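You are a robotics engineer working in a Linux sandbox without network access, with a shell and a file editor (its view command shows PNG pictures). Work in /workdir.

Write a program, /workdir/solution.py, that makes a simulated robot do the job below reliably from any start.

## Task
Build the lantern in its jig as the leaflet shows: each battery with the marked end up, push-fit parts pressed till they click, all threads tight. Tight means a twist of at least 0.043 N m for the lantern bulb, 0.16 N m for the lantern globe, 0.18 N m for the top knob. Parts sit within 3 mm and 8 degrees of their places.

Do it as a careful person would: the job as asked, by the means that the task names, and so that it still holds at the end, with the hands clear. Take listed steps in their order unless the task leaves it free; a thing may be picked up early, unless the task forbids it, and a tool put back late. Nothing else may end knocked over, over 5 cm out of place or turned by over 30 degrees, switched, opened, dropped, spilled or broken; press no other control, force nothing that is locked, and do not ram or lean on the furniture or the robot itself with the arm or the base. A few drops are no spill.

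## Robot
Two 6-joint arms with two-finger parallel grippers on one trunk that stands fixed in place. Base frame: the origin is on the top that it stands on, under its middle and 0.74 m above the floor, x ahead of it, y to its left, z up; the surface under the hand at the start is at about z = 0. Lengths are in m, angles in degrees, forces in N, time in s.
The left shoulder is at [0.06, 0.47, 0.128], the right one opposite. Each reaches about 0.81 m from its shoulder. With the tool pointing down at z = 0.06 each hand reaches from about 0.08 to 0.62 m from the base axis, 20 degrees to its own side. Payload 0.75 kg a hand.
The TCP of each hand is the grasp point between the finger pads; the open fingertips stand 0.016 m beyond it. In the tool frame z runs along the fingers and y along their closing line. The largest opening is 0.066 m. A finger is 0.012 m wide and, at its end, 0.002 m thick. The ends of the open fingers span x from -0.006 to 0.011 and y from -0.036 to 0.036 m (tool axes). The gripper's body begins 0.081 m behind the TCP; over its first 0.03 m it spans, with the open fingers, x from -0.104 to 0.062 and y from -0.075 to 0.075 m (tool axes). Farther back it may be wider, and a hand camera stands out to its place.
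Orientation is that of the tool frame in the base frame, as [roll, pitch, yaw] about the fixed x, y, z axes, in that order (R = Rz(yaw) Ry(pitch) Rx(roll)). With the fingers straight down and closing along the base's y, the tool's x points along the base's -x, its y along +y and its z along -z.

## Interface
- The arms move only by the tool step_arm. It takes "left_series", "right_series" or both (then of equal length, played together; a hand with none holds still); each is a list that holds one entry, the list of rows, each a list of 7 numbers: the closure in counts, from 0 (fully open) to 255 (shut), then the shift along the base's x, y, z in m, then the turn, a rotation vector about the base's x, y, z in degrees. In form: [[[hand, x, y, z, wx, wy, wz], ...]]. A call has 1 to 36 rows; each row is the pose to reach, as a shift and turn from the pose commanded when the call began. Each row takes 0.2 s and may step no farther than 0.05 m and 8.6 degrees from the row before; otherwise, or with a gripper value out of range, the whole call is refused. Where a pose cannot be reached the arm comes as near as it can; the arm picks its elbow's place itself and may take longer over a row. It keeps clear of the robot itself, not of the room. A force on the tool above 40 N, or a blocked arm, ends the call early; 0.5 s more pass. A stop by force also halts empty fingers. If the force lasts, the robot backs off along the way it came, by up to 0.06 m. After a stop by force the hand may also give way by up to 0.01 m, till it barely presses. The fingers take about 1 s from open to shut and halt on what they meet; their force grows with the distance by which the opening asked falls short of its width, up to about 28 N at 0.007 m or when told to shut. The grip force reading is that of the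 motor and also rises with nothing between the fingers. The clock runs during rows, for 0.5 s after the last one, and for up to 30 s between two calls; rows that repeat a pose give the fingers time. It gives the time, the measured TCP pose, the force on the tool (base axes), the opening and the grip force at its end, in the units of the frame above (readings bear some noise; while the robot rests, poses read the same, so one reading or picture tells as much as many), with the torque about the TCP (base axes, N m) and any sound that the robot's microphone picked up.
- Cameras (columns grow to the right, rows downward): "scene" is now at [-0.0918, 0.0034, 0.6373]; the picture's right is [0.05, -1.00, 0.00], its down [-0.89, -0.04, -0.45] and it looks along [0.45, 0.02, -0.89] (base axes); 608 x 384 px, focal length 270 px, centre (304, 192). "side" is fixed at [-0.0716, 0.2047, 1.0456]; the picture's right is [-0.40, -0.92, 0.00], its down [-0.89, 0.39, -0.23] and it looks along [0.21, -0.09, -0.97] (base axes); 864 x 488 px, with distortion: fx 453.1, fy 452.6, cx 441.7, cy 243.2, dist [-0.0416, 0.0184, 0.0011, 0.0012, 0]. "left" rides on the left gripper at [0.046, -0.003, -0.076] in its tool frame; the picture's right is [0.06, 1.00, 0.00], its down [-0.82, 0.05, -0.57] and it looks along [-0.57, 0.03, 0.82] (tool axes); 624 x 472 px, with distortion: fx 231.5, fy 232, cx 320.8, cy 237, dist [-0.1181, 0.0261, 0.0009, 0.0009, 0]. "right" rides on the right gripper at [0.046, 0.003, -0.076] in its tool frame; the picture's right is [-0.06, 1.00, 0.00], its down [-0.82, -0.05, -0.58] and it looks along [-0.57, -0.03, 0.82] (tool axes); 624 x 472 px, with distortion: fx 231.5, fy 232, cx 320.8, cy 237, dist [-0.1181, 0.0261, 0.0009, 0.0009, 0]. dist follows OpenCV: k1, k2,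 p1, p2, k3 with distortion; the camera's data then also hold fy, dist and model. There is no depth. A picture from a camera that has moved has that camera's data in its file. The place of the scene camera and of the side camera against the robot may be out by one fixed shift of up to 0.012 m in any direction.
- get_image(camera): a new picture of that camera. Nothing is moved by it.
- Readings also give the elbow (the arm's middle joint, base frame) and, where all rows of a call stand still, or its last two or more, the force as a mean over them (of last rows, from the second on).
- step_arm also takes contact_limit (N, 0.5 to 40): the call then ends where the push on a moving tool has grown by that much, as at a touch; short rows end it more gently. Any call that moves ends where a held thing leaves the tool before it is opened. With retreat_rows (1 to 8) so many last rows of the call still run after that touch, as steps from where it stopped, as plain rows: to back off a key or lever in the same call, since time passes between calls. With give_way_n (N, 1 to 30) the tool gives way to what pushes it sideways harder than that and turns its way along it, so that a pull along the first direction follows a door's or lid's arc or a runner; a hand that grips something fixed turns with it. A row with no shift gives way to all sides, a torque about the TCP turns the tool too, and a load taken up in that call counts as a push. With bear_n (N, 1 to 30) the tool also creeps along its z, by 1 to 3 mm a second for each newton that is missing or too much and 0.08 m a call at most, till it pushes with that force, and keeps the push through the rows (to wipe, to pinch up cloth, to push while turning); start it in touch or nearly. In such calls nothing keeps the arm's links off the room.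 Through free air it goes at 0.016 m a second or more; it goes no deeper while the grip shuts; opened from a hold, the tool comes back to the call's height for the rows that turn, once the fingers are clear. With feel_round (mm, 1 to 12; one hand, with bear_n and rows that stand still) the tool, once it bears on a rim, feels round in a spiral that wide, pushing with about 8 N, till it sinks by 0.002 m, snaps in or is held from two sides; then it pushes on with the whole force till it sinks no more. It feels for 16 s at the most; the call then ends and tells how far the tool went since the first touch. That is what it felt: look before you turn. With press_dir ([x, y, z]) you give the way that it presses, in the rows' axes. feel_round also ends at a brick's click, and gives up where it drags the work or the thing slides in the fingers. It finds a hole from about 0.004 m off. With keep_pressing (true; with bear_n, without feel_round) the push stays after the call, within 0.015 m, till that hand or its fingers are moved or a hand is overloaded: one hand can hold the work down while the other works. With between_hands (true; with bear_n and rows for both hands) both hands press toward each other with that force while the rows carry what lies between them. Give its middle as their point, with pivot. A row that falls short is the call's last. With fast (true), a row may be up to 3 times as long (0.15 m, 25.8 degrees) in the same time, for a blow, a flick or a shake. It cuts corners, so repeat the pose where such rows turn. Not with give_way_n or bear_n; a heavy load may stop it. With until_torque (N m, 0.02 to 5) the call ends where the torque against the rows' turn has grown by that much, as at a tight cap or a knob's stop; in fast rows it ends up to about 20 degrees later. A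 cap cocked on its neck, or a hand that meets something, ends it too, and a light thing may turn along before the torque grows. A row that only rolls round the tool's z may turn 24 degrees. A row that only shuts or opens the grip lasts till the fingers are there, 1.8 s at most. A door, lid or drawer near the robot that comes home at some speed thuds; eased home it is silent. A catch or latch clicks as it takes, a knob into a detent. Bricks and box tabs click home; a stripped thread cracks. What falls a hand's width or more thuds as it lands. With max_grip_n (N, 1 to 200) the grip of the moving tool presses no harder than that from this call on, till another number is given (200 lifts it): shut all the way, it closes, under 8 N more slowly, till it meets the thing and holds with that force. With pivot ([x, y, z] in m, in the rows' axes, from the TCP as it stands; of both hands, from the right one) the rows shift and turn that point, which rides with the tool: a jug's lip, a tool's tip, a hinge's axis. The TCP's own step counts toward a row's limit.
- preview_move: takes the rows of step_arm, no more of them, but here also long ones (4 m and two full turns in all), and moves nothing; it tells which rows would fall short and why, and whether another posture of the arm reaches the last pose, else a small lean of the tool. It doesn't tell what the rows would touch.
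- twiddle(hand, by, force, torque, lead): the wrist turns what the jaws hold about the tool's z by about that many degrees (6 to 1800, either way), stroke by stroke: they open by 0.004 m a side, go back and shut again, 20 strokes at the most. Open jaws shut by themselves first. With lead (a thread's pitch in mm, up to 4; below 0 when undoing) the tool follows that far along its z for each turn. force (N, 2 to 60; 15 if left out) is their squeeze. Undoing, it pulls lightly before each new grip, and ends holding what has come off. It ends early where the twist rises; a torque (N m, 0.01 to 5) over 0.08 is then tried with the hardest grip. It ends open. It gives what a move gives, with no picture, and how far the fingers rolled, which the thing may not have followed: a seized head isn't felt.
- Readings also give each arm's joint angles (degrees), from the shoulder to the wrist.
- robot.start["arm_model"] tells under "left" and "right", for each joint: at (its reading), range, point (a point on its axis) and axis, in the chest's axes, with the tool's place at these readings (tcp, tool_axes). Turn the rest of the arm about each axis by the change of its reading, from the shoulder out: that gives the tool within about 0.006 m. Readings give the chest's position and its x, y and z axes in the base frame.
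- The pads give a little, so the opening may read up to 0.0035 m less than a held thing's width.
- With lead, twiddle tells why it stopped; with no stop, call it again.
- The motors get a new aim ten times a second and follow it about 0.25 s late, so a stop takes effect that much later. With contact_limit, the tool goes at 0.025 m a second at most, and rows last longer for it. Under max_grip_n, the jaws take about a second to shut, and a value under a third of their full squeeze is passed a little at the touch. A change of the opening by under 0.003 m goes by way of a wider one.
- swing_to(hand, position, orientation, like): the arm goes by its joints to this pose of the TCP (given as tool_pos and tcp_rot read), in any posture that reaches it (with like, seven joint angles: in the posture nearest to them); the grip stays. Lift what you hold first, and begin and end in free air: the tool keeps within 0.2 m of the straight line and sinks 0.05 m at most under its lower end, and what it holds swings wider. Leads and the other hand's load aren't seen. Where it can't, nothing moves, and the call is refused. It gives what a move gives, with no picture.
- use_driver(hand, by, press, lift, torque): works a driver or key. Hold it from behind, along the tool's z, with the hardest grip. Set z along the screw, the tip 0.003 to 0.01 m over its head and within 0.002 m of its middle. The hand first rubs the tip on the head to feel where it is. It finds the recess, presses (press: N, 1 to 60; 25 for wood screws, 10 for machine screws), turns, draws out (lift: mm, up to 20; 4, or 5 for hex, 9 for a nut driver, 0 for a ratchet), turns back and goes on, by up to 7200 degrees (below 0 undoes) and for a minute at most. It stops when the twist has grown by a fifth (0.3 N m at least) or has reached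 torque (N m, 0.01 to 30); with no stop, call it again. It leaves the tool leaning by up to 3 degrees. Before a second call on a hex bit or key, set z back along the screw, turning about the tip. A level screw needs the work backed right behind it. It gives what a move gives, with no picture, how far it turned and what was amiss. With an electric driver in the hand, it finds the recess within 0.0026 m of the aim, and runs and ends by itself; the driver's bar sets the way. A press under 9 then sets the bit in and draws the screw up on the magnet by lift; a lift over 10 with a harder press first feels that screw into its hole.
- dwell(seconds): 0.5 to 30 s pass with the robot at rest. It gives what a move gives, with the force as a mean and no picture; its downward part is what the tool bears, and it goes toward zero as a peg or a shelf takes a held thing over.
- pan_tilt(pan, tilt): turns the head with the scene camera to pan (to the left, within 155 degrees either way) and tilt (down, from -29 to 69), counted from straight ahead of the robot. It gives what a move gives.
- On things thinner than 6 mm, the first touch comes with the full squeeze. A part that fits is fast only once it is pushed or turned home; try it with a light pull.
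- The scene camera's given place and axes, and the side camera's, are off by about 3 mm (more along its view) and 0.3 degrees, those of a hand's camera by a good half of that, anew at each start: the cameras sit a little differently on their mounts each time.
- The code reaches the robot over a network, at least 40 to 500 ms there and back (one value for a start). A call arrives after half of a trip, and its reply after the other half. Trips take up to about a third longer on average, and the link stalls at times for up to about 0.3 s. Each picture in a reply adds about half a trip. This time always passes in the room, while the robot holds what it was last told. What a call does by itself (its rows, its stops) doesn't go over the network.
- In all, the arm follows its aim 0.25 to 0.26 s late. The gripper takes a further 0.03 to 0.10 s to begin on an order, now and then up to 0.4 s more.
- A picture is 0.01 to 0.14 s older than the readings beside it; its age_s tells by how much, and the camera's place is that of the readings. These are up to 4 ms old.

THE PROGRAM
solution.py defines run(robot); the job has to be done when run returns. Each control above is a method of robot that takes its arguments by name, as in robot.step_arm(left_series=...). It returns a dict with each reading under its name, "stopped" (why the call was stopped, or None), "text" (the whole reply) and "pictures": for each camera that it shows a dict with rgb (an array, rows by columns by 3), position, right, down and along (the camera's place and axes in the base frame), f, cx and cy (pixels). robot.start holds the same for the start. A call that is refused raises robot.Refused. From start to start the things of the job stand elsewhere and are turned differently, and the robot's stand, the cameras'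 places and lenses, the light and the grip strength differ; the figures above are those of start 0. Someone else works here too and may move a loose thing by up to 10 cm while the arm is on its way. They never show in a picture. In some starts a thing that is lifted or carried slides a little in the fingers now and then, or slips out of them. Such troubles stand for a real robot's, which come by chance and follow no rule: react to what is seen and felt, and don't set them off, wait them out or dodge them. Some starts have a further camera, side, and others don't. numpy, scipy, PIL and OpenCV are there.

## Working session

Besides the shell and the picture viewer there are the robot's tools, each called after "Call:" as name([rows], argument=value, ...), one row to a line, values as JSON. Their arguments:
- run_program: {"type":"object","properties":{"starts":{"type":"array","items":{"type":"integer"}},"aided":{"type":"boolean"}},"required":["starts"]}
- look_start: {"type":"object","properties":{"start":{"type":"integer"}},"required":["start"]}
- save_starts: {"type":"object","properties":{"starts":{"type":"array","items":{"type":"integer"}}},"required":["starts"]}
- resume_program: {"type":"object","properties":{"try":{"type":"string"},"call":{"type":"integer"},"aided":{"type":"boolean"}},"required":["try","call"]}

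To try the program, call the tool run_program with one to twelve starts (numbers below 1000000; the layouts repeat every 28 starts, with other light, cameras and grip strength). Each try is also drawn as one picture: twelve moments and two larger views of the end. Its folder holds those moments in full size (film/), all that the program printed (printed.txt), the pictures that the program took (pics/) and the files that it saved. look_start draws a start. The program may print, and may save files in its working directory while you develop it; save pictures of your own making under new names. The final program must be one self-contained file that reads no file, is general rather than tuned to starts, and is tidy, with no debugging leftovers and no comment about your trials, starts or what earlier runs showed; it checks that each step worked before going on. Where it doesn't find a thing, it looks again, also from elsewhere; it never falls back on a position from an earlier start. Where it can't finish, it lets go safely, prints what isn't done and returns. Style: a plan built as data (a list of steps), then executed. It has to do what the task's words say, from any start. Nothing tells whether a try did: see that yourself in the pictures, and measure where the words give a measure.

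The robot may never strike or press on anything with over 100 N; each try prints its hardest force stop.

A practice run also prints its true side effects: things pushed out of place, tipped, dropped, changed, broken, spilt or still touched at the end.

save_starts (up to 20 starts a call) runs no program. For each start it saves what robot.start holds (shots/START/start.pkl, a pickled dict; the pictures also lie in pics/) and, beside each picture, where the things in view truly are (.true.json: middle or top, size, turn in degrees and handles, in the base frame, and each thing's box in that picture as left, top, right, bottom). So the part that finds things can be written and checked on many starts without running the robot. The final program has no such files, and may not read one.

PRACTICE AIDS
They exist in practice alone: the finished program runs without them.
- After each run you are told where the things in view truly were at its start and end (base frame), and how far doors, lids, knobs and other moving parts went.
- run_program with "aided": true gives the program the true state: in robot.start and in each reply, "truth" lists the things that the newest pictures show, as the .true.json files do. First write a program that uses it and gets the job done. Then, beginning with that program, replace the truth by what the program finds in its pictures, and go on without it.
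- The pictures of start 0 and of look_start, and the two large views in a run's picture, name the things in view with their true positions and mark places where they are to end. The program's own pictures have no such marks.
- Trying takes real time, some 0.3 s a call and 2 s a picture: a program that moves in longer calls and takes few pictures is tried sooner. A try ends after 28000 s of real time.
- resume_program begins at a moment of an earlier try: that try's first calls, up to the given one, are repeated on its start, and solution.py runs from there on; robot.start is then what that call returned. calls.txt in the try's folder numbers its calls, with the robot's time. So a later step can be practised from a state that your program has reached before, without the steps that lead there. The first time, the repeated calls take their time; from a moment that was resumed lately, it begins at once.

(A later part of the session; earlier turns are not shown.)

```bash
cd /workdir; cat src/a_geom.py src/b_solid.py src/c_parts.py
```

```text
from collections import namedtuple
from itertools import product

import cv2
import numpy as np
from scipy.sparse.csgraph import shortest_path
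from scipy.spatial import ConvexHull
from scipy.spatial.distance import cdist
from scipy.spatial.transform import Rotation

MM = 0.001
X, Y, Z = np.eye(3)


# ---------------------------------------------------------------- poses

def unit(v):
    return v / np.maximum(np.linalg.norm(v, axis=-1, keepdims=True), 1e-12)


def turn(rotvec):
    return cv2.Rodrigues(np.asarray(rotvec, float))[0]


def turn_of(rot):
    return Rotation.from_matrix(rot).as_rotvec()


def about(axis, degrees):
    return turn(np.asarray(axis) * np.radians(degrees))


def pose(pos=(0, 0, 0), rot=None):
    out = np.eye(4)
    out[:3, 3] = pos
    if rot is not None:
        out[:3, :3] = rot
    return out


def inverse(t):
    return pose(-t[:3, :3].T @ t[:3, 3], t[:3, :3].T)


def apply(t, points):
    return np.asarray(points) @ t[:3, :3].T + t[:3, 3]


def shifted(t, shift):
    return pose(t[:3, 3] + shift, t[:3, :3])


def nudged(t, step):
    """The pose moved by a shift and a rotation vector given in its own axes."""
    return t @ pose(step[:3], turn(step[3:]))


def gap(start, end):
    """The step with which nudged() takes one pose to another."""
    rel = inverse(start) @ end
    return np.r_[rel[:3, 3], turn_of(rel[:3, :3])]


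def swing(a, b):
    """The least rotation that takes direction a to direction b."""
    axis = np.cross(a, b)
    return turn(unit(axis) * np.arctan2(np.linalg.norm(axis), a @ b))


def angle_between(a, b):
    return np.degrees(np.arccos(np.clip(unit(a) @ unit(b), -1, 1)))


def heading(v):
    return np.degrees(np.arctan2(v[1], v[0]))


def wrap(degrees, period=360):
    return (degrees + period / 2) % period - period / 2


def upright(x, y, yaw=0.0, z=0.0):
    return pose((x, y, z), about(Z, yaw))


# ---------------------------------------------------------------- shapes

COLOURS = {
    'table': (165, 205, 170), 'yellow': (225, 175, 35), 'ochre': (170, 125, 20), 'well': (95, 65, 12),
    'black': (58, 58, 56), 'pit': (22, 22, 22), 'white': (228, 230, 215), 'chalk': (170, 175, 160),
    'steel': (170, 175, 168), 'red': (175, 45, 40), 'blue': (40, 90, 170), 'orange': (180, 75, 45),
    'green': (40, 100, 55), 'gold': (225, 220, 130), 'cream': (228, 222, 150), 'slate': (85, 95, 100),
    'finger': (40, 40, 36), 'glass': (140, 165, 145), 'any': (128, 128, 128)}
COLOUR_ID = {name: i for i, name in enumerate(COLOURS)}
PALETTE = np.array(list(COLOURS.values()), float)


def disc_span(origin, rays, at, radius):
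    """Where rays enter and leave an endless upright cylinder."""
    off = origin[:2] - at
    a = np.maximum(rays[:, 0] ** 2 + rays[:, 1] ** 2, 1e-12)
    b = rays[:, :2] @ off / a
    square = b * b - (off @ off - radius * radius) / a
    half = np.sqrt(np.maximum(square, 0))
    return np.where(square > 0, -b - half, np.inf), np.where(square > 0, -b + half, -np.inf)


def slab_span(origin, rays, axis, low, high):
    speed = np.where(np.abs(rays[:, axis]) < 1e-12, 1e-12, rays[:, axis])
    a, b = (low - origin[axis]) / speed, (high - origin[axis]) / speed
    return np.minimum(a, b), np.maximum(a, b)


def box_span(origin, rays, at, half):
    x0, x1 = slab_span(origin, rays, 0, at[0] - half[0], at[0] + half[0])
    y0, y1 = slab_span(origin, rays, 1, at[1] - half[1], at[1] + half[1])
    return np.maximum(x0, y0), np.minimum(x1, y1)


def line(a, b, count):
    steps = (np.arange(count)[:, None] + 0.5) / count
    return a + (b - a) * steps, np.tile(unit(b - a), (count, 1))


class Outline:
    """A circle (size is a radius) or a rectangle (size is two half sides); lengths in mm."""

    def __init__(self, size, at=(0, 0), corner=0.0):
        self.round = np.ndim(size) == 0
        self.size, self.at, self.corner = np.array(size) * MM, np.array(at) * MM, corner * MM

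    def span(self, origin, rays):
        return (disc_span if self.round else box_span)(origin, rays, self.at, self.size)

    def rim(self, z):
        centre = np.r_[self.at, z]
        if self.round:
            count = 20 if self.size < 7.7 * MM else 32 if self.size < 20.5 * MM else 48
            angle = np.arange(count) * 2 * np.pi / count
            ring = np.c_[np.cos(angle), np.sin(angle), 0 * angle]
            return [(centre + self.size * ring, np.cross(Z, ring))]
        sides = []
        for along, across in ((0, 1), (1, 0)):
            run = np.eye(3)[along] * (self.size[along] - self.corner)
            count = 3 if self.size[along] < 12.3 * MM else 12
            for sign in (-1, 1):
                middle = centre + sign * np.eye(3)[across] * self.size[across]
                sides.append(line(middle - run, middle + run, count))
        return sides

    def flanks(self, eye, z0, z1):
        count = 2 if z1 - z0 < 9.3 * MM else 5 if z1 - z0 < 30.7 * MM else 12
        if self.round:
            off = eye[:2] - self.at
            spread = np.arccos(min(self.size / np.linalg.norm(off), 1.0))
            angles = np.arctan2(off[1], off[0]) + np.array([-spread, spread])
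            feet = self.at + self.size * np.c_[np.cos(angles), np.sin(angles)]
        elif self.corner > 1.2 * MM:
            feet = []
        else:
            feet = self.at + self.size * np.array([(1, 1), (1, -1), (-1, 1), (-1, -1)])
        return [line(np.r_[foot, z0], np.r_[foot, z1], count) for foot in feet]


class Prism:
    """An outline drawn out from z0 to z1 (mm), with holes: (outline, z0, z1, colour).

    edges names those worth measuring: top rim, bottom rim, flanks, holes.
    """

    def __init__(self, outline, z0, z1, top, side=None, holes=(), edges='tbfh', trust=1.0):
        self.outline, self.z0, self.z1 = outline, z0 * MM, z1 * MM
        self.top, self.side = COLOUR_ID[top], COLOUR_ID[side or top]
        self.holes = [(o, a * MM, b * MM, COLOUR_ID[c]) for o, a, b, c in holes]
        self.wanted, self.trust = edges, trust

    def walls(self, origin, rays):
        return self.outline.span(origin, rays)

    def cast(self, origin, rays):
        cap, cap_out = slab_span(origin, rays, 2, self.z0, self.z1)
        wall, wall_out = self.walls(origin, rays)
        near, far = np.maximum(cap, wall), np.minimum(cap_out, wall_out)
        colour = np.where(cap >= wall, self.top, self.side)
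        for outline, z0, z1, inside in self.holes:
            a0, a1 = slab_span(origin, rays, 2, z0 - 1e-6, z1 + 1e-6)
            b0, b1 = outline.span(origin, rays)
            through = (np.maximum(a0, b0) <= near) & (near < np.minimum(a1, b1))
            near = np.where(through, np.minimum(a1, b1), near)
            colour = np.where(through, inside, colour)
        return np.where((near < far) & (near > 0), near, np.inf), colour

    def edges(self, eye):
        out = []
        if 't' in self.wanted:
            out += self.outline.rim(self.z1)
        if 'b' in self.wanted:
            out += self.outline.rim(self.z0)
        if 'f' in self.wanted:
            out += self.outline.flanks(eye, self.z0, self.z1)
        if 'h' in self.wanted:
            for outline, z0, z1, _ in self.holes:
                out += outline.rim(z1) if z1 >= self.z1 else []
                out += outline.rim(z0) if z0 <= self.z0 else []
        return out


class Taper(Prism):
    """A cone's frustum with the radius r0 at z0 and r1 at z1."""

    def __init__(self, r0, r1, z0, z1, top, side=None, **options):
        super().__init__(Outline(max(r0, r1)), z0, z1, top, side, **options)
        self.ends = Outline(r0), Outline(r1)
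        self.slope = (r1 - r0) / (z1 - z0)

    def walls(self, origin, rays):
        radius, growth = self.ends[0].size + self.slope * (origin[2] - self.z0), self.slope * rays[:, 2]
        a = rays[:, 0] ** 2 + rays[:, 1] ** 2 - growth ** 2
        a = np.where(np.abs(a) < 1e-12, 1e-12, a)
        b = (rays[:, :2] @ origin[:2] - radius * growth) / a
        square = b * b - (origin[:2] @ origin[:2] - radius ** 2) / a
        low, high = -b - np.sqrt(np.abs(square)), -b + np.sqrt(np.abs(square))
        near = np.where(a > 0, np.where(square > 0, low, np.inf), np.where(growth > 0, high, -np.inf))
        return near, np.where(a > 0, high, np.where(growth > 0, np.inf, low))

    def edges(self, eye):
        out = self.ends[1].rim(self.z1) * ('t' in self.wanted) + self.ends[0].rim(self.z0) * ('b' in self.wanted)
        return out + [rim for outline, _, z1, _ in self.holes for rim in outline.rim(z1) if 'h' in self.wanted]


class Body:
    """A list of solids at a pose in the base frame."""

    def __init__(self, solids, where):
        self.solids, self.where, self.extent = solids, where, None

    def cast(self, origin, rays):
        origin, rays = apply(inverse(self.where), origin), rays @ self.where[:3, :3]
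        return nearest_hit(self.solids, origin, rays)

    def edges(self, eye):
        """Edge samples in the body's own frame: points, tangents, trust and edge number."""
        eye = apply(inverse(self.where), eye)
        runs = [(p, t, solid.trust) for solid in self.solids for p, t in solid.edges(eye)]
        return (np.vstack([p for p, _, _ in runs]), np.vstack([t for _, t, _ in runs]),
                np.concatenate([np.full(len(p), w) for p, _, w in runs]),
                np.concatenate([np.full(len(p), i) for i, (p, _, _) in enumerate(runs)]))


def nearest_hit(things, origin, rays):
    depth, colour = np.full(len(rays), np.inf), np.full(len(rays), COLOUR_ID['table'])
    for thing in things:
        d, c = thing.cast(origin, rays)
        colour = np.where(d < depth, c, colour)
        depth = np.minimum(d, depth)
    return depth, colour


class Placed:
    """A solid at a pose within a larger body."""

    def __init__(self, solid, where):
        self.body, self.trust = Body([solid], where), solid.trust
        self.cast = self.body.cast

    def edges(self, eye):
        where = self.body.where
        return [(apply(where, p), t @ where[:3, :3].T) for p, t in self.body.solids[0].edges(apply(inverse(where), eye))]


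class Hull:
    """The convex hull of some points (mm); it only hides things."""

    def __init__(self, points, colour):
        self.planes = np.unique(ConvexHull(np.array(points) * MM).equations.round(9), axis=0)
        self.colour, self.trust = COLOUR_ID[colour], 0.0

    def cast(self, origin, rays):
        speed = rays @ self.planes[:, :3].T
        speed = np.where(np.abs(speed) < 1e-12, 1e-12, speed)
        t = -(self.planes[:, :3] @ origin + self.planes[:, 3]) / speed
        near = np.where(speed < 0, t, -np.inf).max(axis=1)
        far = np.where(speed > 0, t, np.inf).min(axis=1)
        return np.where((near < far) & (far > 0), np.maximum(near, 0), np.inf), np.full(len(rays), self.colour)

    def edges(self, eye):
        return []



# ---------------------------------------------------------------- the parts (mm, standing on z = 0)

def corners(offset):
    return [(sx * offset, sy * offset) for sx in (-1, 1) for sy in (-1, 1)]


def rod(radius, z0, z1, top, side=None, at=(0, 0), **options):
    return Prism(Outline(radius, at), z0, z1, top, side, **options)


def slab(half, z0, z1, top, side=None, at=(0, 0), corner=0.0, **options):
    return Prism(Outline(half, at, corner), z0, z1, top, side, **options)


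def bore(size, z0, z1, colour, at=(0, 0)):
    return Outline(size, at), z0, z1, colour


def ring(outer, inner, z0, z1, top, side=None, inside=None, at=(0, 0), **options):
    return rod(outer, z0, z1, top, side, at, holes=[bore(inner, z0, z1, inside or top, at)], **options)


def capped(radius, height, chamfer, colour):
    return [rod(radius, 0, height - chamfer, colour),
            Taper(radius, radius - chamfer, height - chamfer, height, colour, edges='t')]


WELLS, POSTS, LEGS = corners(23), corners(43.3), [(0, -36.2), (0, 36.2)]
BAR_HOLES, BULB_HOLE = [(0, y) for y in (45, 0, -45, -90)], (0, 90)

SHAPES = {
    'base': [
        slab((56.1, 56.1), 3, 37.4, 'yellow', 'ochre', corner=7, edges='t', trust=0.5,
             holes=[bore(16.9, 9.4, 99, 'well', at) for at in WELLS]),
        slab((53.1, 53.1), 37.4, 46, 'yellow', 'ochre', corner=6, edges='th',
             holes=[bore(16.9, 0, 46, 'ochre', at) for at in WELLS]),
        rod(4.85, 46, 82.6, 'black', edges='tf'),
        slab((68, 78), 0, 3, 'white', edges=''),
        *[rod(8.1, 9.4, 9.9, 'gold', at=at, edges='t') for at in WELLS],
        *[slab(half, 46, 46.1, 'black', at=(x, y), edges='t', trust=0.4) for x, y in corners(43.7)
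          for half in [(1.3, 5.5), (5.5, 1.3)][:1 + (x * y < 0)]]],
    'battery': [rod(16.4, 0, 45.7, 'red'), rod(16.4, 45.7, 59.6, 'white', edges='tf'),
                rod(4.7, 59.6, 61.4, 'white', edges='')],
    'disc': [rod(42.2, 0, 3, 'green', edges='tb'), ring(38.3, 27, 3, 3.1, 'gold', inside='green', edges='th'),
             ring(12, 5.2, 3, 15, 'black', inside='pit')],
    'cover': [
        slab((55.4, 55.4), 0, 54.4, 'black', corner=7, edges='tb', trust=0.15),
        ring(26.4, 23.8, 54.4, 68.9, 'yellow', 'ochre', 'well'),
        rod(11.2, 54.4, 88.3, 'white', 'chalk', holes=[bore(5.2, 76, 99, 'black')], edges='tf'),
        Taper(11.2, 10.2, 88.3, 89.3, 'white', holes=[bore(5.2, 76, 89.3, 'black')], edges='th', trust=0.6),
        rod(4, 54.4, 63.4, 'white', at=(-43.3, 0), edges='tf'),
        *[ring(9.6, 6.1, 54.4, 64, 'yellow', 'ochre', 'well', at) for at in POSTS]],
    'cone': [rod(22.5, 0, 17.6, 'any', edges='tb', trust=0.6),
             Taper(22.5, 15.6, 17.6, 26.8, 'any', holes=[bore(11.25, 0, 26.8, 'black')], edges='th')],
    'button': capped(8.8, 15, 0.8, 'red'),
    'bulb': [rod(4.85, 0, 11, 'chalk', edges='bf', trust=0.6), Taper(4.85, 8.5, 11, 18, 'cream', edges=''),
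             rod(8.5, 18, 31, 'cream'), Taper(8.5, 6, 31, 36.3, 'cream', edges='t')],
    'tube': [ring(14.5, 11.45, 0, 47.8, 'white', inside='slate')],
    'gasket': [ring(30.1, 26.9, 0, 7.8, 'orange')],
    'globe': [rod(29.8, 80, 87.5, 'black'), rod(4, 87.5, 123.3, 'steel', edges='f', trust=0.7),
              ring(30, 27, 0, 6, 'slate', edges='b', trust=0.7), rod(29.5, 6, 80, 'glass', edges='')],
    'bar': [rod(5.95, 0, 103.5, 'steel')],
    'hood': [
        slab((56.4, 56.4), 0, 6, 'yellow', 'ochre', corner=7, edges='th',
             holes=[bore(6.7, 0, 6, 'well', at) for at in POSTS]),
        ring(19, 4.4, 6, 18, 'yellow', 'ochre', 'well', edges='h'),
        *[slab((8.75, 8.75), 6, 15, 'black', at=at, holes=[bore((6.2, 6.2), 0, 15, 'black', at)], edges='tbf')
          for at in LEGS]],
    'washer': [ring(13, 4.5, 0, 7.8, 'blue', inside='pit')],
    'knob': capped(15, 19.8, 1.5, 'black'),
    'handle': [slab((6.4, 41.8), 64, 75.5, 'black', corner=1), *[slab((6, 6), 0, 64, 'black', at=at) for at in LEGS]],
    'stand': [slab((20.3, 53), 0, 4, 'slate', edges='tb'),
              *[slab((9.5, 9.5), 4, 14, 'slate', at=at, edges='', holes=[bore((7, 7), 0, 14, 'pit', at)]) for at in LEGS]],
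    'rack': [slab((19.9, 110), 0, 20, 'slate',
                  holes=[bore(7.3, 6, 20, 'pit', at) for at in BAR_HOLES] + [bore(5.7, 6, 20, 'pit', BULB_HOLE)])],
}


def finger_shape(width):
    outline = [(-3, -0.3, 16.3), (9.5, -0.3, 16.3), (-3, 2.5, 16.3), (9.5, 2.5, 16.3),
               (-15, -0.3, -60), (28, -0.3, -60), (-15, 32, -60), (28, 32, -60)]
    return [Hull([(x, side * (width / MM / 2 + y), z) for x, y, z in outline], 'finger') for side in (-1, 1)]
```

```bash
cd /workdir; cat src/d_view.py src/e_fit.py src/f_arm.py
```

```text
# ---------------------------------------------------------------- pictures

class View:
    """One picture with its lens and its place (camera to base frame)."""

    def __init__(self, picture):
        self.rgb = np.asarray(picture['rgb'])[..., :3].astype(np.float32)
        self.smooth = cv2.GaussianBlur(self.rgb, (0, 0), 0.7)
        self.focal = np.array([picture['f'], picture.get('fy', picture['f'])], float)
        self.centre = np.array([picture['cx'], picture['cy']], float) - 0.5
        self.dist = np.array(picture.get('dist', np.zeros(5)), float)
        axes = np.array([picture['right'], picture['down'], picture['along']], float).T
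        self.where = pose(picture['position'], Rotation.from_matrix(axes).as_matrix())
        self.size = np.array(self.rgb.shape[1::-1])

    @property
    def eye(self):
        return self.where[:3, 3]

    def distort(self, flat):
        k1, k2, p1, p2, k3 = self.dist
        x, y = flat[..., 0], flat[..., 1]
        r2 = np.minimum(x * x + y * y, 9.0)
        gain = 1 + r2 * (k1 + r2 * (k2 + r2 * k3))
        return np.stack([x * gain + 2 * p1 * x * y + p2 * (r2 + 2 * x * x),
                         y * gain + 2 * p2 * x * y + p1 * (r2 + 2 * y * y)], -1)

    def image_of(self, local):
        """Pixels of points given in the camera's frame."""
        return self.centre + self.focal * self.distort(local[..., :2] / np.maximum(local[..., 2:], 1e-3))

    def project(self, points):
        return self.image_of(apply(inverse(self.where), points))

    def rays(self, pixels):
        want = (np.asarray(pixels, float) - self.centre) / self.focal
        flat = want.copy()
        for _ in range(12):
            flat = np.clip(flat + want - self.distort(flat), -3, 3)
        return unit(np.concatenate([flat, np.ones_like(flat[..., :1])], -1)) @ self.where[:3, :3].T

    def on_level(self, pixels, z=0.0):
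        rays = self.rays(pixels)
        return self.eye + rays * ((z - self.eye[2]) / np.minimum(rays[..., 2:], -1e-3))

    def inside(self, pixels, margin=2):
        return np.all((pixels >= margin) & (pixels <= self.size - 1 - margin), axis=-1)

    def colours(self, pixels):
        grid = np.asarray(pixels, np.float32)
        rows = grid.reshape(len(grid), -1, 2)
        out = cv2.remap(self.smooth, rows[..., 0], rows[..., 1], cv2.INTER_CUBIC, borderMode=cv2.BORDER_REPLICATE)
        return out.reshape(grid.shape[:-1] + (3,))


TONE = np.array([[0.23, 0.23, 0.23], [0.8, -0.8, 0.0], [0.4, 0.4, -0.8]]).T


class Edges:
    """The visible edge samples of a body in a view, and the colour step expected across each."""

    def __init__(self, view, body, others=()):
        self.view = view
        points, tangents, trust, run = body.edges(view.eye)
        world = apply(body.where, points)
        pixels = view.project(world)
        along = view.project(world + 1e-4 * tangents @ body.where[:3, :3].T) - pixels
        normals = unit(np.c_[-along[:, 1], along[:, 0]])
        rays = np.vstack([unit(world - view.eye), view.rays(pixels - 1.2 * normals), view.rays(pixels + 1.2 * normals)])
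        own, own_colour = (a.reshape(3, -1) for a in body.cast(view.eye, rays))
        other, other_colour = (a.reshape(3, -1) for a in nearest_hit(others, view.eye, rays))
        distance = np.linalg.norm(world - view.eye, axis=1)
        colour = np.where(own <= other, own_colour, other_colour)
        self.step = (PALETTE[colour[2]] - PALETTE[colour[1]]) @ TONE
        self.any = (colour[1:] == COLOUR_ID['any']).any(axis=0)
        keep = (view.inside(pixels, 4) & (own[0] > distance - 0.4 * MM) & (other.min(axis=0) > distance - 1.5 * MM)
                & ((np.linalg.norm(self.step, axis=1) > 15) | (self.any & (colour[1] != colour[2])))
                & ((world - view.eye) @ view.where[:3, 2] > 0.02))
        self.step = unit(self.step)
        self.points, self.pixels, self.normals, self.trust, self.run = points, pixels, normals, trust, run
        self.keep(keep)

    def keep(self, which):
        for name in ('points', 'pixels', 'normals', 'trust', 'run', 'step', 'any'):
            setattr(self, name, getattr(self, name)[which])

    def __len__(self):
        return len(self.points)

    def strength(self, slope):
        """How well colour slopes (samples by places by 3) match the expected steps."""
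        size = np.linalg.norm(slope, axis=-1) + 1e-6
        agree = np.where(self.any[:, None], 0.7, np.einsum('nkc,nc->nk', slope, self.step) / size)
        return size * np.clip(agree * 2, 0, 1)

    def search(self, reach):
        """Per sample: how far along its normal the edge lies (pixels), and how clear it is (0 to 1)."""
        offsets = np.arange(-2 * reach - 2, 2 * reach + 3) / 2
        tone = self.view.colours(self.pixels[:, None] + offsets[:, None] * self.normals[:, None]) @ TONE
        strength = self.strength(tone[:, 2:] - tone[:, :-2])
        offsets = offsets[1:-1]
        left, middle, right = strength[:, :-2], strength[:, 1:-1], strength[:, 2:]
        liking = np.sqrt(middle) * ((middle >= left) & (middle > right)) * np.exp(-0.5 * (offsets[1:-1] / reach) ** 2)
        best = np.arange(len(self)), liking.argmax(axis=1)
        bend = np.minimum(left[best] - 2 * middle[best] + right[best], -1e-6)
        offset = offsets[1:-1][best[1]] + 0.25 * np.clip((left[best] - right[best]) / bend, -1, 1)
        return offset, np.clip((middle[best] - 2.0) / 5, 0, 1) * (liking[best] > 0)

    def best_shift(self, reach):
        """The shift of the whole outline in the picture that fits best, and its score (0 to 1)."""
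        reach = int(reach)
        slope_x, slope_y = (cv2.Sobel(self.view.smooth, cv2.CV_32F, *d, scale=0.125) @ TONE for d in ((1, 0), (0, 1)))
        pad = ((reach, reach), (reach, reach), (0, 0))
        slope_x, slope_y = np.pad(slope_x, pad), np.pad(slope_y, pad)
        total = np.zeros((2 * reach + 1, 2 * reach + 1))
        chosen = range(0, len(self), 1 + len(self) // 200)
        for i in chosen:
            u, v = np.round(self.pixels[i]).astype(int)
            window = np.s_[v:v + 2 * reach + 1, u:u + 2 * reach + 1]
            slope = slope_x[window] * self.normals[i, 0] + slope_y[window] * self.normals[i, 1]
            score = 0.6 * np.linalg.norm(slope, axis=-1) if self.any[i] else slope @ self.step[i]
            total += np.clip(score / 10, -0.3, 1)
        total = cv2.GaussianBlur(total, (0, 0), 0.8) / len(chosen)
        v, u = np.unravel_index(total.argmax(), total.shape)
        return np.array([u - reach, v - reach], float), total[v, u]


# ---------------------------------------------------------------- fitting shapes to pictures

def spread(mm, degrees):
    """A covariance of a pose from its standard deviations (one or three numbers each)."""
    return np.diag(np.r_[np.ones(3) * mm * MM, np.radians(np.ones(3) * degrees)] ** 2)


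def carried(cov, rel):
    """A pose covariance seen from a frame that lies at rel in the original one."""
    rot, lever = rel[:3, :3].T, np.cross(rel[:3, 3], np.eye(3))
    move = np.block([[rot, rot @ lever], [np.zeros((3, 3)), rot]])
    return move @ cov @ move.T


class Sighting:
    """The edges of a body as found in one view."""

    def __init__(self, view, body, reach):
        self.view, self.reach = view, reach
        self.edges = Edges(view, body, [b for b in view.others if b.solids is not body.solids])
        self.count = len(self.edges)
        if self.count:
            offset, self.clear = self.edges.search(reach)
            self.found = self.edges.pixels + offset[:, None] * self.edges.normals

    def misses(self, where):
        return ((self.view.project(apply(where, self.edges.points)) - self.found) * self.edges.normals).sum(axis=1)

    def equations(self, where):
        """Normal equations of the robust fit, for a step in the body's own axes."""
        if not self.count:
            return np.zeros((6, 6)), np.zeros(6)
        miss = self.misses(where)
        slopes = np.array([(self.misses(nudged(where, 1e-6 * step)) - miss) / 1e-6 for step in np.eye(6)])
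        weight = self.clear * self.edges.trust / (1 + (miss / (0.25 * self.reach)) ** 2) / 0.6 ** 2
        return (slopes * weight) @ slopes.T, slopes @ (weight * miss)

    def agreement(self, where):
        """The share of the visible outline that the picture confirms."""
        if not self.count:
            return 0.0
        return float(np.average(self.clear * (np.abs(self.misses(where)) < 1.0), weights=self.edges.trust))


class Fit:
    """The pose of a body from one or more views, starting at body.where with covariance prior.

    Each view may be off by its own doubt, the covariance of its camera's pose.
    """

    def __init__(self, body, views, prior, start=None, reaches=(6, 4, 2.5, 2)):
        count = len(views) + 1
        steps = np.zeros((count, 6))
        steps[0] = 0 if start is None else gap(body.where, start)
        stiffness = np.zeros((6 * count, 6 * count))
        stiffness[:6, :6] = np.linalg.inv(prior)
        for i, view in enumerate(views, 1):
            doubt = carried(view.doubt, inverse(view.where) @ body.where) + spread(0.05, 0.05)
            stiffness[6 * i:6 * i + 6, 6 * i:6 * i + 6] = np.linalg.inv(doubt)
        for reach in reaches:
            self.sightings = [Sighting(view, Body(body.solids, nudged(body.where, steps[0] + steps[i])), reach)
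                              for i, view in enumerate(views, 1)]
            for _ in range(3):
                lhs, rhs = stiffness.copy(), stiffness @ steps.ravel()
                for i, sighting in enumerate(self.sightings, 1):
                    h, g = sighting.equations(nudged(body.where, steps[0] + steps[i]))
                    both = np.r_[0:6, 6 * i:6 * i + 6]
                    lhs[np.ix_(both, both)] += np.tile(h, (2, 2))
                    rhs[both] += np.tile(g, 2)
                steps -= np.linalg.solve(lhs, rhs).reshape(count, 6)
        self.step = steps[0]
        self.where = nudged(body.where, steps[0])
        self.cov = np.linalg.inv(lhs)[:6, :6]
        self.seen_at = [nudged(body.where, steps[0] + own) for own in steps[1:]]
        self.agreements = [s.agreement(w) for s, w in zip(self.sightings, self.seen_at)]
        self.count = sum(s.count for s in self.sightings)
        self.agreement = sum(a * s.count for a, s in zip(self.agreements, self.sightings)) / max(self.count, 1)


def slid_to_match(view, body, reach, level=True):
    """The body's pose slid sideways (or swung about the camera) to where its outline fits best."""
    edges = Edges(view, body, [b for b in view.others if b.solids is not body.solids])
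    if len(edges) < 8:
        return body.where, 0.0
    shift, score = edges.best_shift(reach)
    middle = apply(body.where, edges.points.mean(axis=0))
    pixel = view.project(middle)
    if level:
        return shifted(body.where, view.on_level(pixel + shift, middle[2]) - middle), score
    rot = swing(view.rays(pixel), view.rays(pixel + shift))
    return pose(view.eye, rot) @ pose(-view.eye) @ body.where, score


# ---------------------------------------------------------------- the arms

UPPER, FORE, HAND, BEND = 0.30585, 0.3, 0.1998, 0.1959
JOINT_LOW = np.radians([-172, -100, 22, -170, 8, -171])
JOINT_HIGH = np.radians([172, 67, 172, 170, 118, 171])
FRICTION, FRICTION_PER_REACH = np.radians([0.13, 0.1, 0.46, 0.13, 0.19, 0.15]), np.radians([0, 2.25, 0, 0, 0, 0])
FULL_OPENING = 0.066
DOWN = np.diag([-1.0, 1.0, -1.0])


def tool_down(yaw=0.0, lean=0.0, roll=0.0):
    """Fingers down, the hand's camera looking toward yaw; lean swings the fingers that way too."""
    return about(Z, yaw) @ about(Y, -lean) @ about(X, roll) @ DOWN


def spin(axis, angles):
    out = np.zeros(np.shape(angles) + (3, 3))
    a, b = (axis + 1) % 3, (axis + 2) % 3
    out[..., axis, axis] = 1
    out[..., a, a] = out[..., b, b] = np.cos(angles)
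    out[..., b, a], out[..., a, b] = np.sin(angles), -np.sin(angles)
    return out


class Linkage:
    """The geometry of one arm. Joint angles are in radians, without the dummy third joint."""

    def __init__(self, start, name):
        model = start['arm_model'][name]
        self.shoulder = np.round(start['chest position'], 3) + model['point'][1]
        self.sense = np.sign(model['axis'][0][2])

    def chain(self, q):
        """Elbow, wrist, tool pose and forearm rotation, for one posture or an array of them."""
        waist = spin(2, self.sense * q[..., 0])
        elbow = self.shoulder + UPPER * (waist @ spin(1, q[..., 1] + BEND))[..., 2]
        fore = waist @ spin(1, q[..., 1] + q[..., 2]) @ spin(2, self.sense * q[..., 3])
        wrist = elbow + FORE * fore[..., 2]
        tool = np.zeros(q.shape[:-1] + (4, 4))
        tool[..., :3, :3] = fore @ spin(1, q[..., 4]) @ spin(2, self.sense * q[..., 5])
        tool[..., :3, 3], tool[..., 3, 3] = wrist + HAND * tool[..., :3, 2], 1
        return elbow, wrist, tool, fore

    def tool(self, q):
        return self.chain(q)[2]

    def joints(self, tool, near=None):
        """The posture for a tool pose, or None if it is too far away."""
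        x, y, z = tool[:3, 3] - HAND * tool[:3, 2] - self.shoulder
        reach = np.linalg.norm([x, y, z])
        if not 0.1 < reach < UPPER + FORE - 1e-4:
            return None
        fold = np.arccos((reach ** 2 - UPPER ** 2 - FORE ** 2) / (2 * UPPER * FORE))
        lift = np.arctan2(np.hypot(x, y), z) - np.arctan2(FORE * np.sin(fold), UPPER + FORE * np.cos(fold))
        waist = np.arctan2(y, x)
        rot = (spin(2, waist) @ spin(1, lift + fold)).T @ tool[:3, :3]
        q = np.array([waist, lift - BEND, fold + BEND, np.arctan2(rot[1, 2], rot[0, 2]),
                      np.arccos(np.clip(rot[2, 2], -1, 1)), np.arctan2(rot[2, 1], -rot[2, 0])])
        q[[0, 3, 5]] *= self.sense
        if near is not None:
            q[5] = near[5] + wrap(q[5] - near[5], 2 * np.pi)
        return q


class Arm:
    """One arm: its calibration, what it reads, and moves that make up for the joints' friction.

    error holds the six joint offsets, the wrist's sag and the step from the camera's given mount to its real one.
    """

    def __init__(self, robot, name):
        self.robot, self.name = robot, name
        self.link = Linkage(robot.start, name)
        self.error = np.r_[np.zeros(6), np.radians(0.3), np.zeros(6)]
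        self.held, self.in_hand, self.closure = None, None, 0
        self.read(robot.start)
        self.mount = inverse(self.link.tool(self.q)) @ View(robot.start['pictures'][name]).where
        self.command, self.trust = self.q.copy(), 0.0

    def read(self, reply):
        rot = Rotation.from_euler('xyz', reply[self.name + '_tcp_rot'], degrees=True).as_matrix()
        angles = np.radians(np.delete(reply[self.name + '_joint angles'], 2))
        exact = self.link.joints(pose(reply[self.name + '_tool_pos'], rot), angles)
        self.q = angles if exact is None or np.abs(exact - angles).max() > 0.05 else exact
        self.width = reply[self.name + '_grip_width']
        self.force = np.array(reply.get(self.name + '_mean force', reply[self.name + '_ft_force']))
        self.reply = reply

    def offsets(self, q, error):
        _, _, tool, fore = self.link.chain(q)
        weight = np.cross(tool[:3, 2], -Z) * error[6]
        return error[:6] + np.r_[0, 0, 0, self.link.sense * fore[:, 2] @ weight, fore[:, 1] @ weight, 0]

    def tool_at(self, q, error=None):
        return self.link.tool(q + self.offsets(q, self.error if error is None else error))

    def camera_at(self, q, error=None):
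        error = self.error if error is None else error
        return nudged(self.tool_at(q, error) @ self.mount, error[7:])

    @property
    def tool(self):
        return self.tool_at(self.q)

    def posture(self, tool, near=None, margin=0.0):
        """The joint readings at which the real tool has this pose, or None beyond the joints' range."""
        real = self.link.joints(tool, near)
        if real is None:
            return None
        q = real - self.offsets(real, self.error)
        low, high = JOINT_LOW + margin, JOINT_HIGH - margin
        if near is not None:
            low, high = np.minimum(low, near - 0.02), np.maximum(high, near + 0.02)
        return q if np.all((q > low) & (q < high)) else None

    def rows(self, commands, closure):
        origin = self.link.tool(self.command)
        return [[closure, *(t[:3, 3] - origin[:3, 3]), *np.degrees(turn_of(t[:3, :3] @ origin[:3, :3].T))]
                for t in self.link.tool(np.array(commands))]

    def friction(self, q):
        """By how much each joint's command has to lead for the joint to move."""
        return FRICTION + FRICTION_PER_REACH * np.linalg.norm((self.link.chain(q)[1] - self.link.shoulder)[:2])

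    def send(self, commands, **options):
        """Plays joint commands, one a row; returns the reason of a stop, or None."""
        rows = [[float(v) for v in row] for row in self.rows(commands, self.closure)]
        self.read(self.robot.step_arm(**{self.name + '_series': [rows]}, **options))
        self.command = np.array(commands[-1])
        if 'commanded pose is now' in self.reply['text'] or 'out of reach' in self.reply['text']:
            self.forget_command()
            return self.reply['stopped'] or 'fell short'
        return self.reply['stopped']

    def forget_command(self):
        self.command, self.trust = self.q.copy(), 0.0

    def follow(self, postures, pace=1.0, free=True, **options):
        """Runs through postures on straight lines in joint space; in free air it learns from the miss."""
        def lead(before, goal, at):
            return np.sign(goal - before) * (np.abs(goal - before) > np.radians(0.05)) * self.friction(at)

        start, commands = self.q, [self.command]
        aims = [goal + lead(before, goal, goal) for before, goal in zip([start] + list(postures), postures)]
        if free and np.abs(postures[0] - start).max() > 0.01:
            aims.insert(0, start + lead(start, postures[0], start))
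        for aim in aims:
            tools = self.link.tool(np.linspace(commands[-1], aim, 11))
            steps = np.array([gap(a, b) for a, b in zip(tools, tools[1:])]) * 10
            size = max(np.linalg.norm(steps[:, :3], axis=1).max() / 0.046, np.linalg.norm(steps[:, 3:], axis=1).max() / 0.14)
            commands += list(np.linspace(commands[-1], aim, int(size / pace) + 2)[1:])
        commands += [aims[-1]] * int(np.abs(commands[-1] - commands[-2]).max() > 0.04)
        for i in range(1, len(commands), 30):
            stopped = self.send(commands[i:i + 30], **options)
            if stopped:
                return stopped
        if free:
            self.trust *= np.exp(-np.abs(self.q - start).max() / 0.5)
            moved = np.abs(postures[-1] - ([start] + list(postures))[-2]) > np.radians(0.05)
            self.command = self.command - moved * (postures[-1] - self.q) / (1.2 + self.trust)
            self.trust = min(self.trust + 1, 2.0)
        return None

    def straight(self, tool, pace=1.0, **options):
        """Moves the tool on a straight line."""
        start = self.tool
        way = gap(start, tool)
        count = int(max(np.linalg.norm(way[:3]) / 0.04, np.linalg.norm(way[3:]) / 0.14)) + 1
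        postures = [self.posture(nudged(start, way * (i + 1) / count), self.q) for i in range(count)]
        if any(q is None for q in postures):
            raise Trouble(f'the {self.name} arm cannot reach there')
        return self.follow(postures, pace, **options)

    def miss(self, tool, tip=(0, 0, 0)):
        """How far a point that rides with the tool is from where it would be at that pose (base axes)."""
        return apply(tool, tip) - apply(self.tool, tip)

    def settle(self, tool, tip=(0, 0, 0), across=0.7 * MM, height=1.0 * MM, degrees=0.7, tries=6):
        """Nudges the joints till the tip is at its place; tells whether it got there."""
        for attempt in range(tries + 1):
            miss = self.miss(tool, tip)
            lean = np.degrees(np.linalg.norm(gap(self.tool, tool)[3:]))
            if np.linalg.norm(miss[:2]) < across and abs(miss[2]) < height and lean < degrees:
                return True
            if attempt == tries or self.straight(tool):
                return False

    def grip(self, width, **options):
        """Lets the joints rest and opens or shuts the fingers; a width of 0 squeezes."""
        self.closure = float(np.clip(255 * (1 - width / FULL_OPENING), 0, 255))
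        return self.send([self.q], **options)

    def bear(self, newtons, rows=3, **options):
        """Lets the robot's own control push straight down."""
        self.send([self.command] * rows, bear_n=newtons, press_dir=[0, 0, -1], **options)
        self.forget_command()
        return self.reply['text']
```

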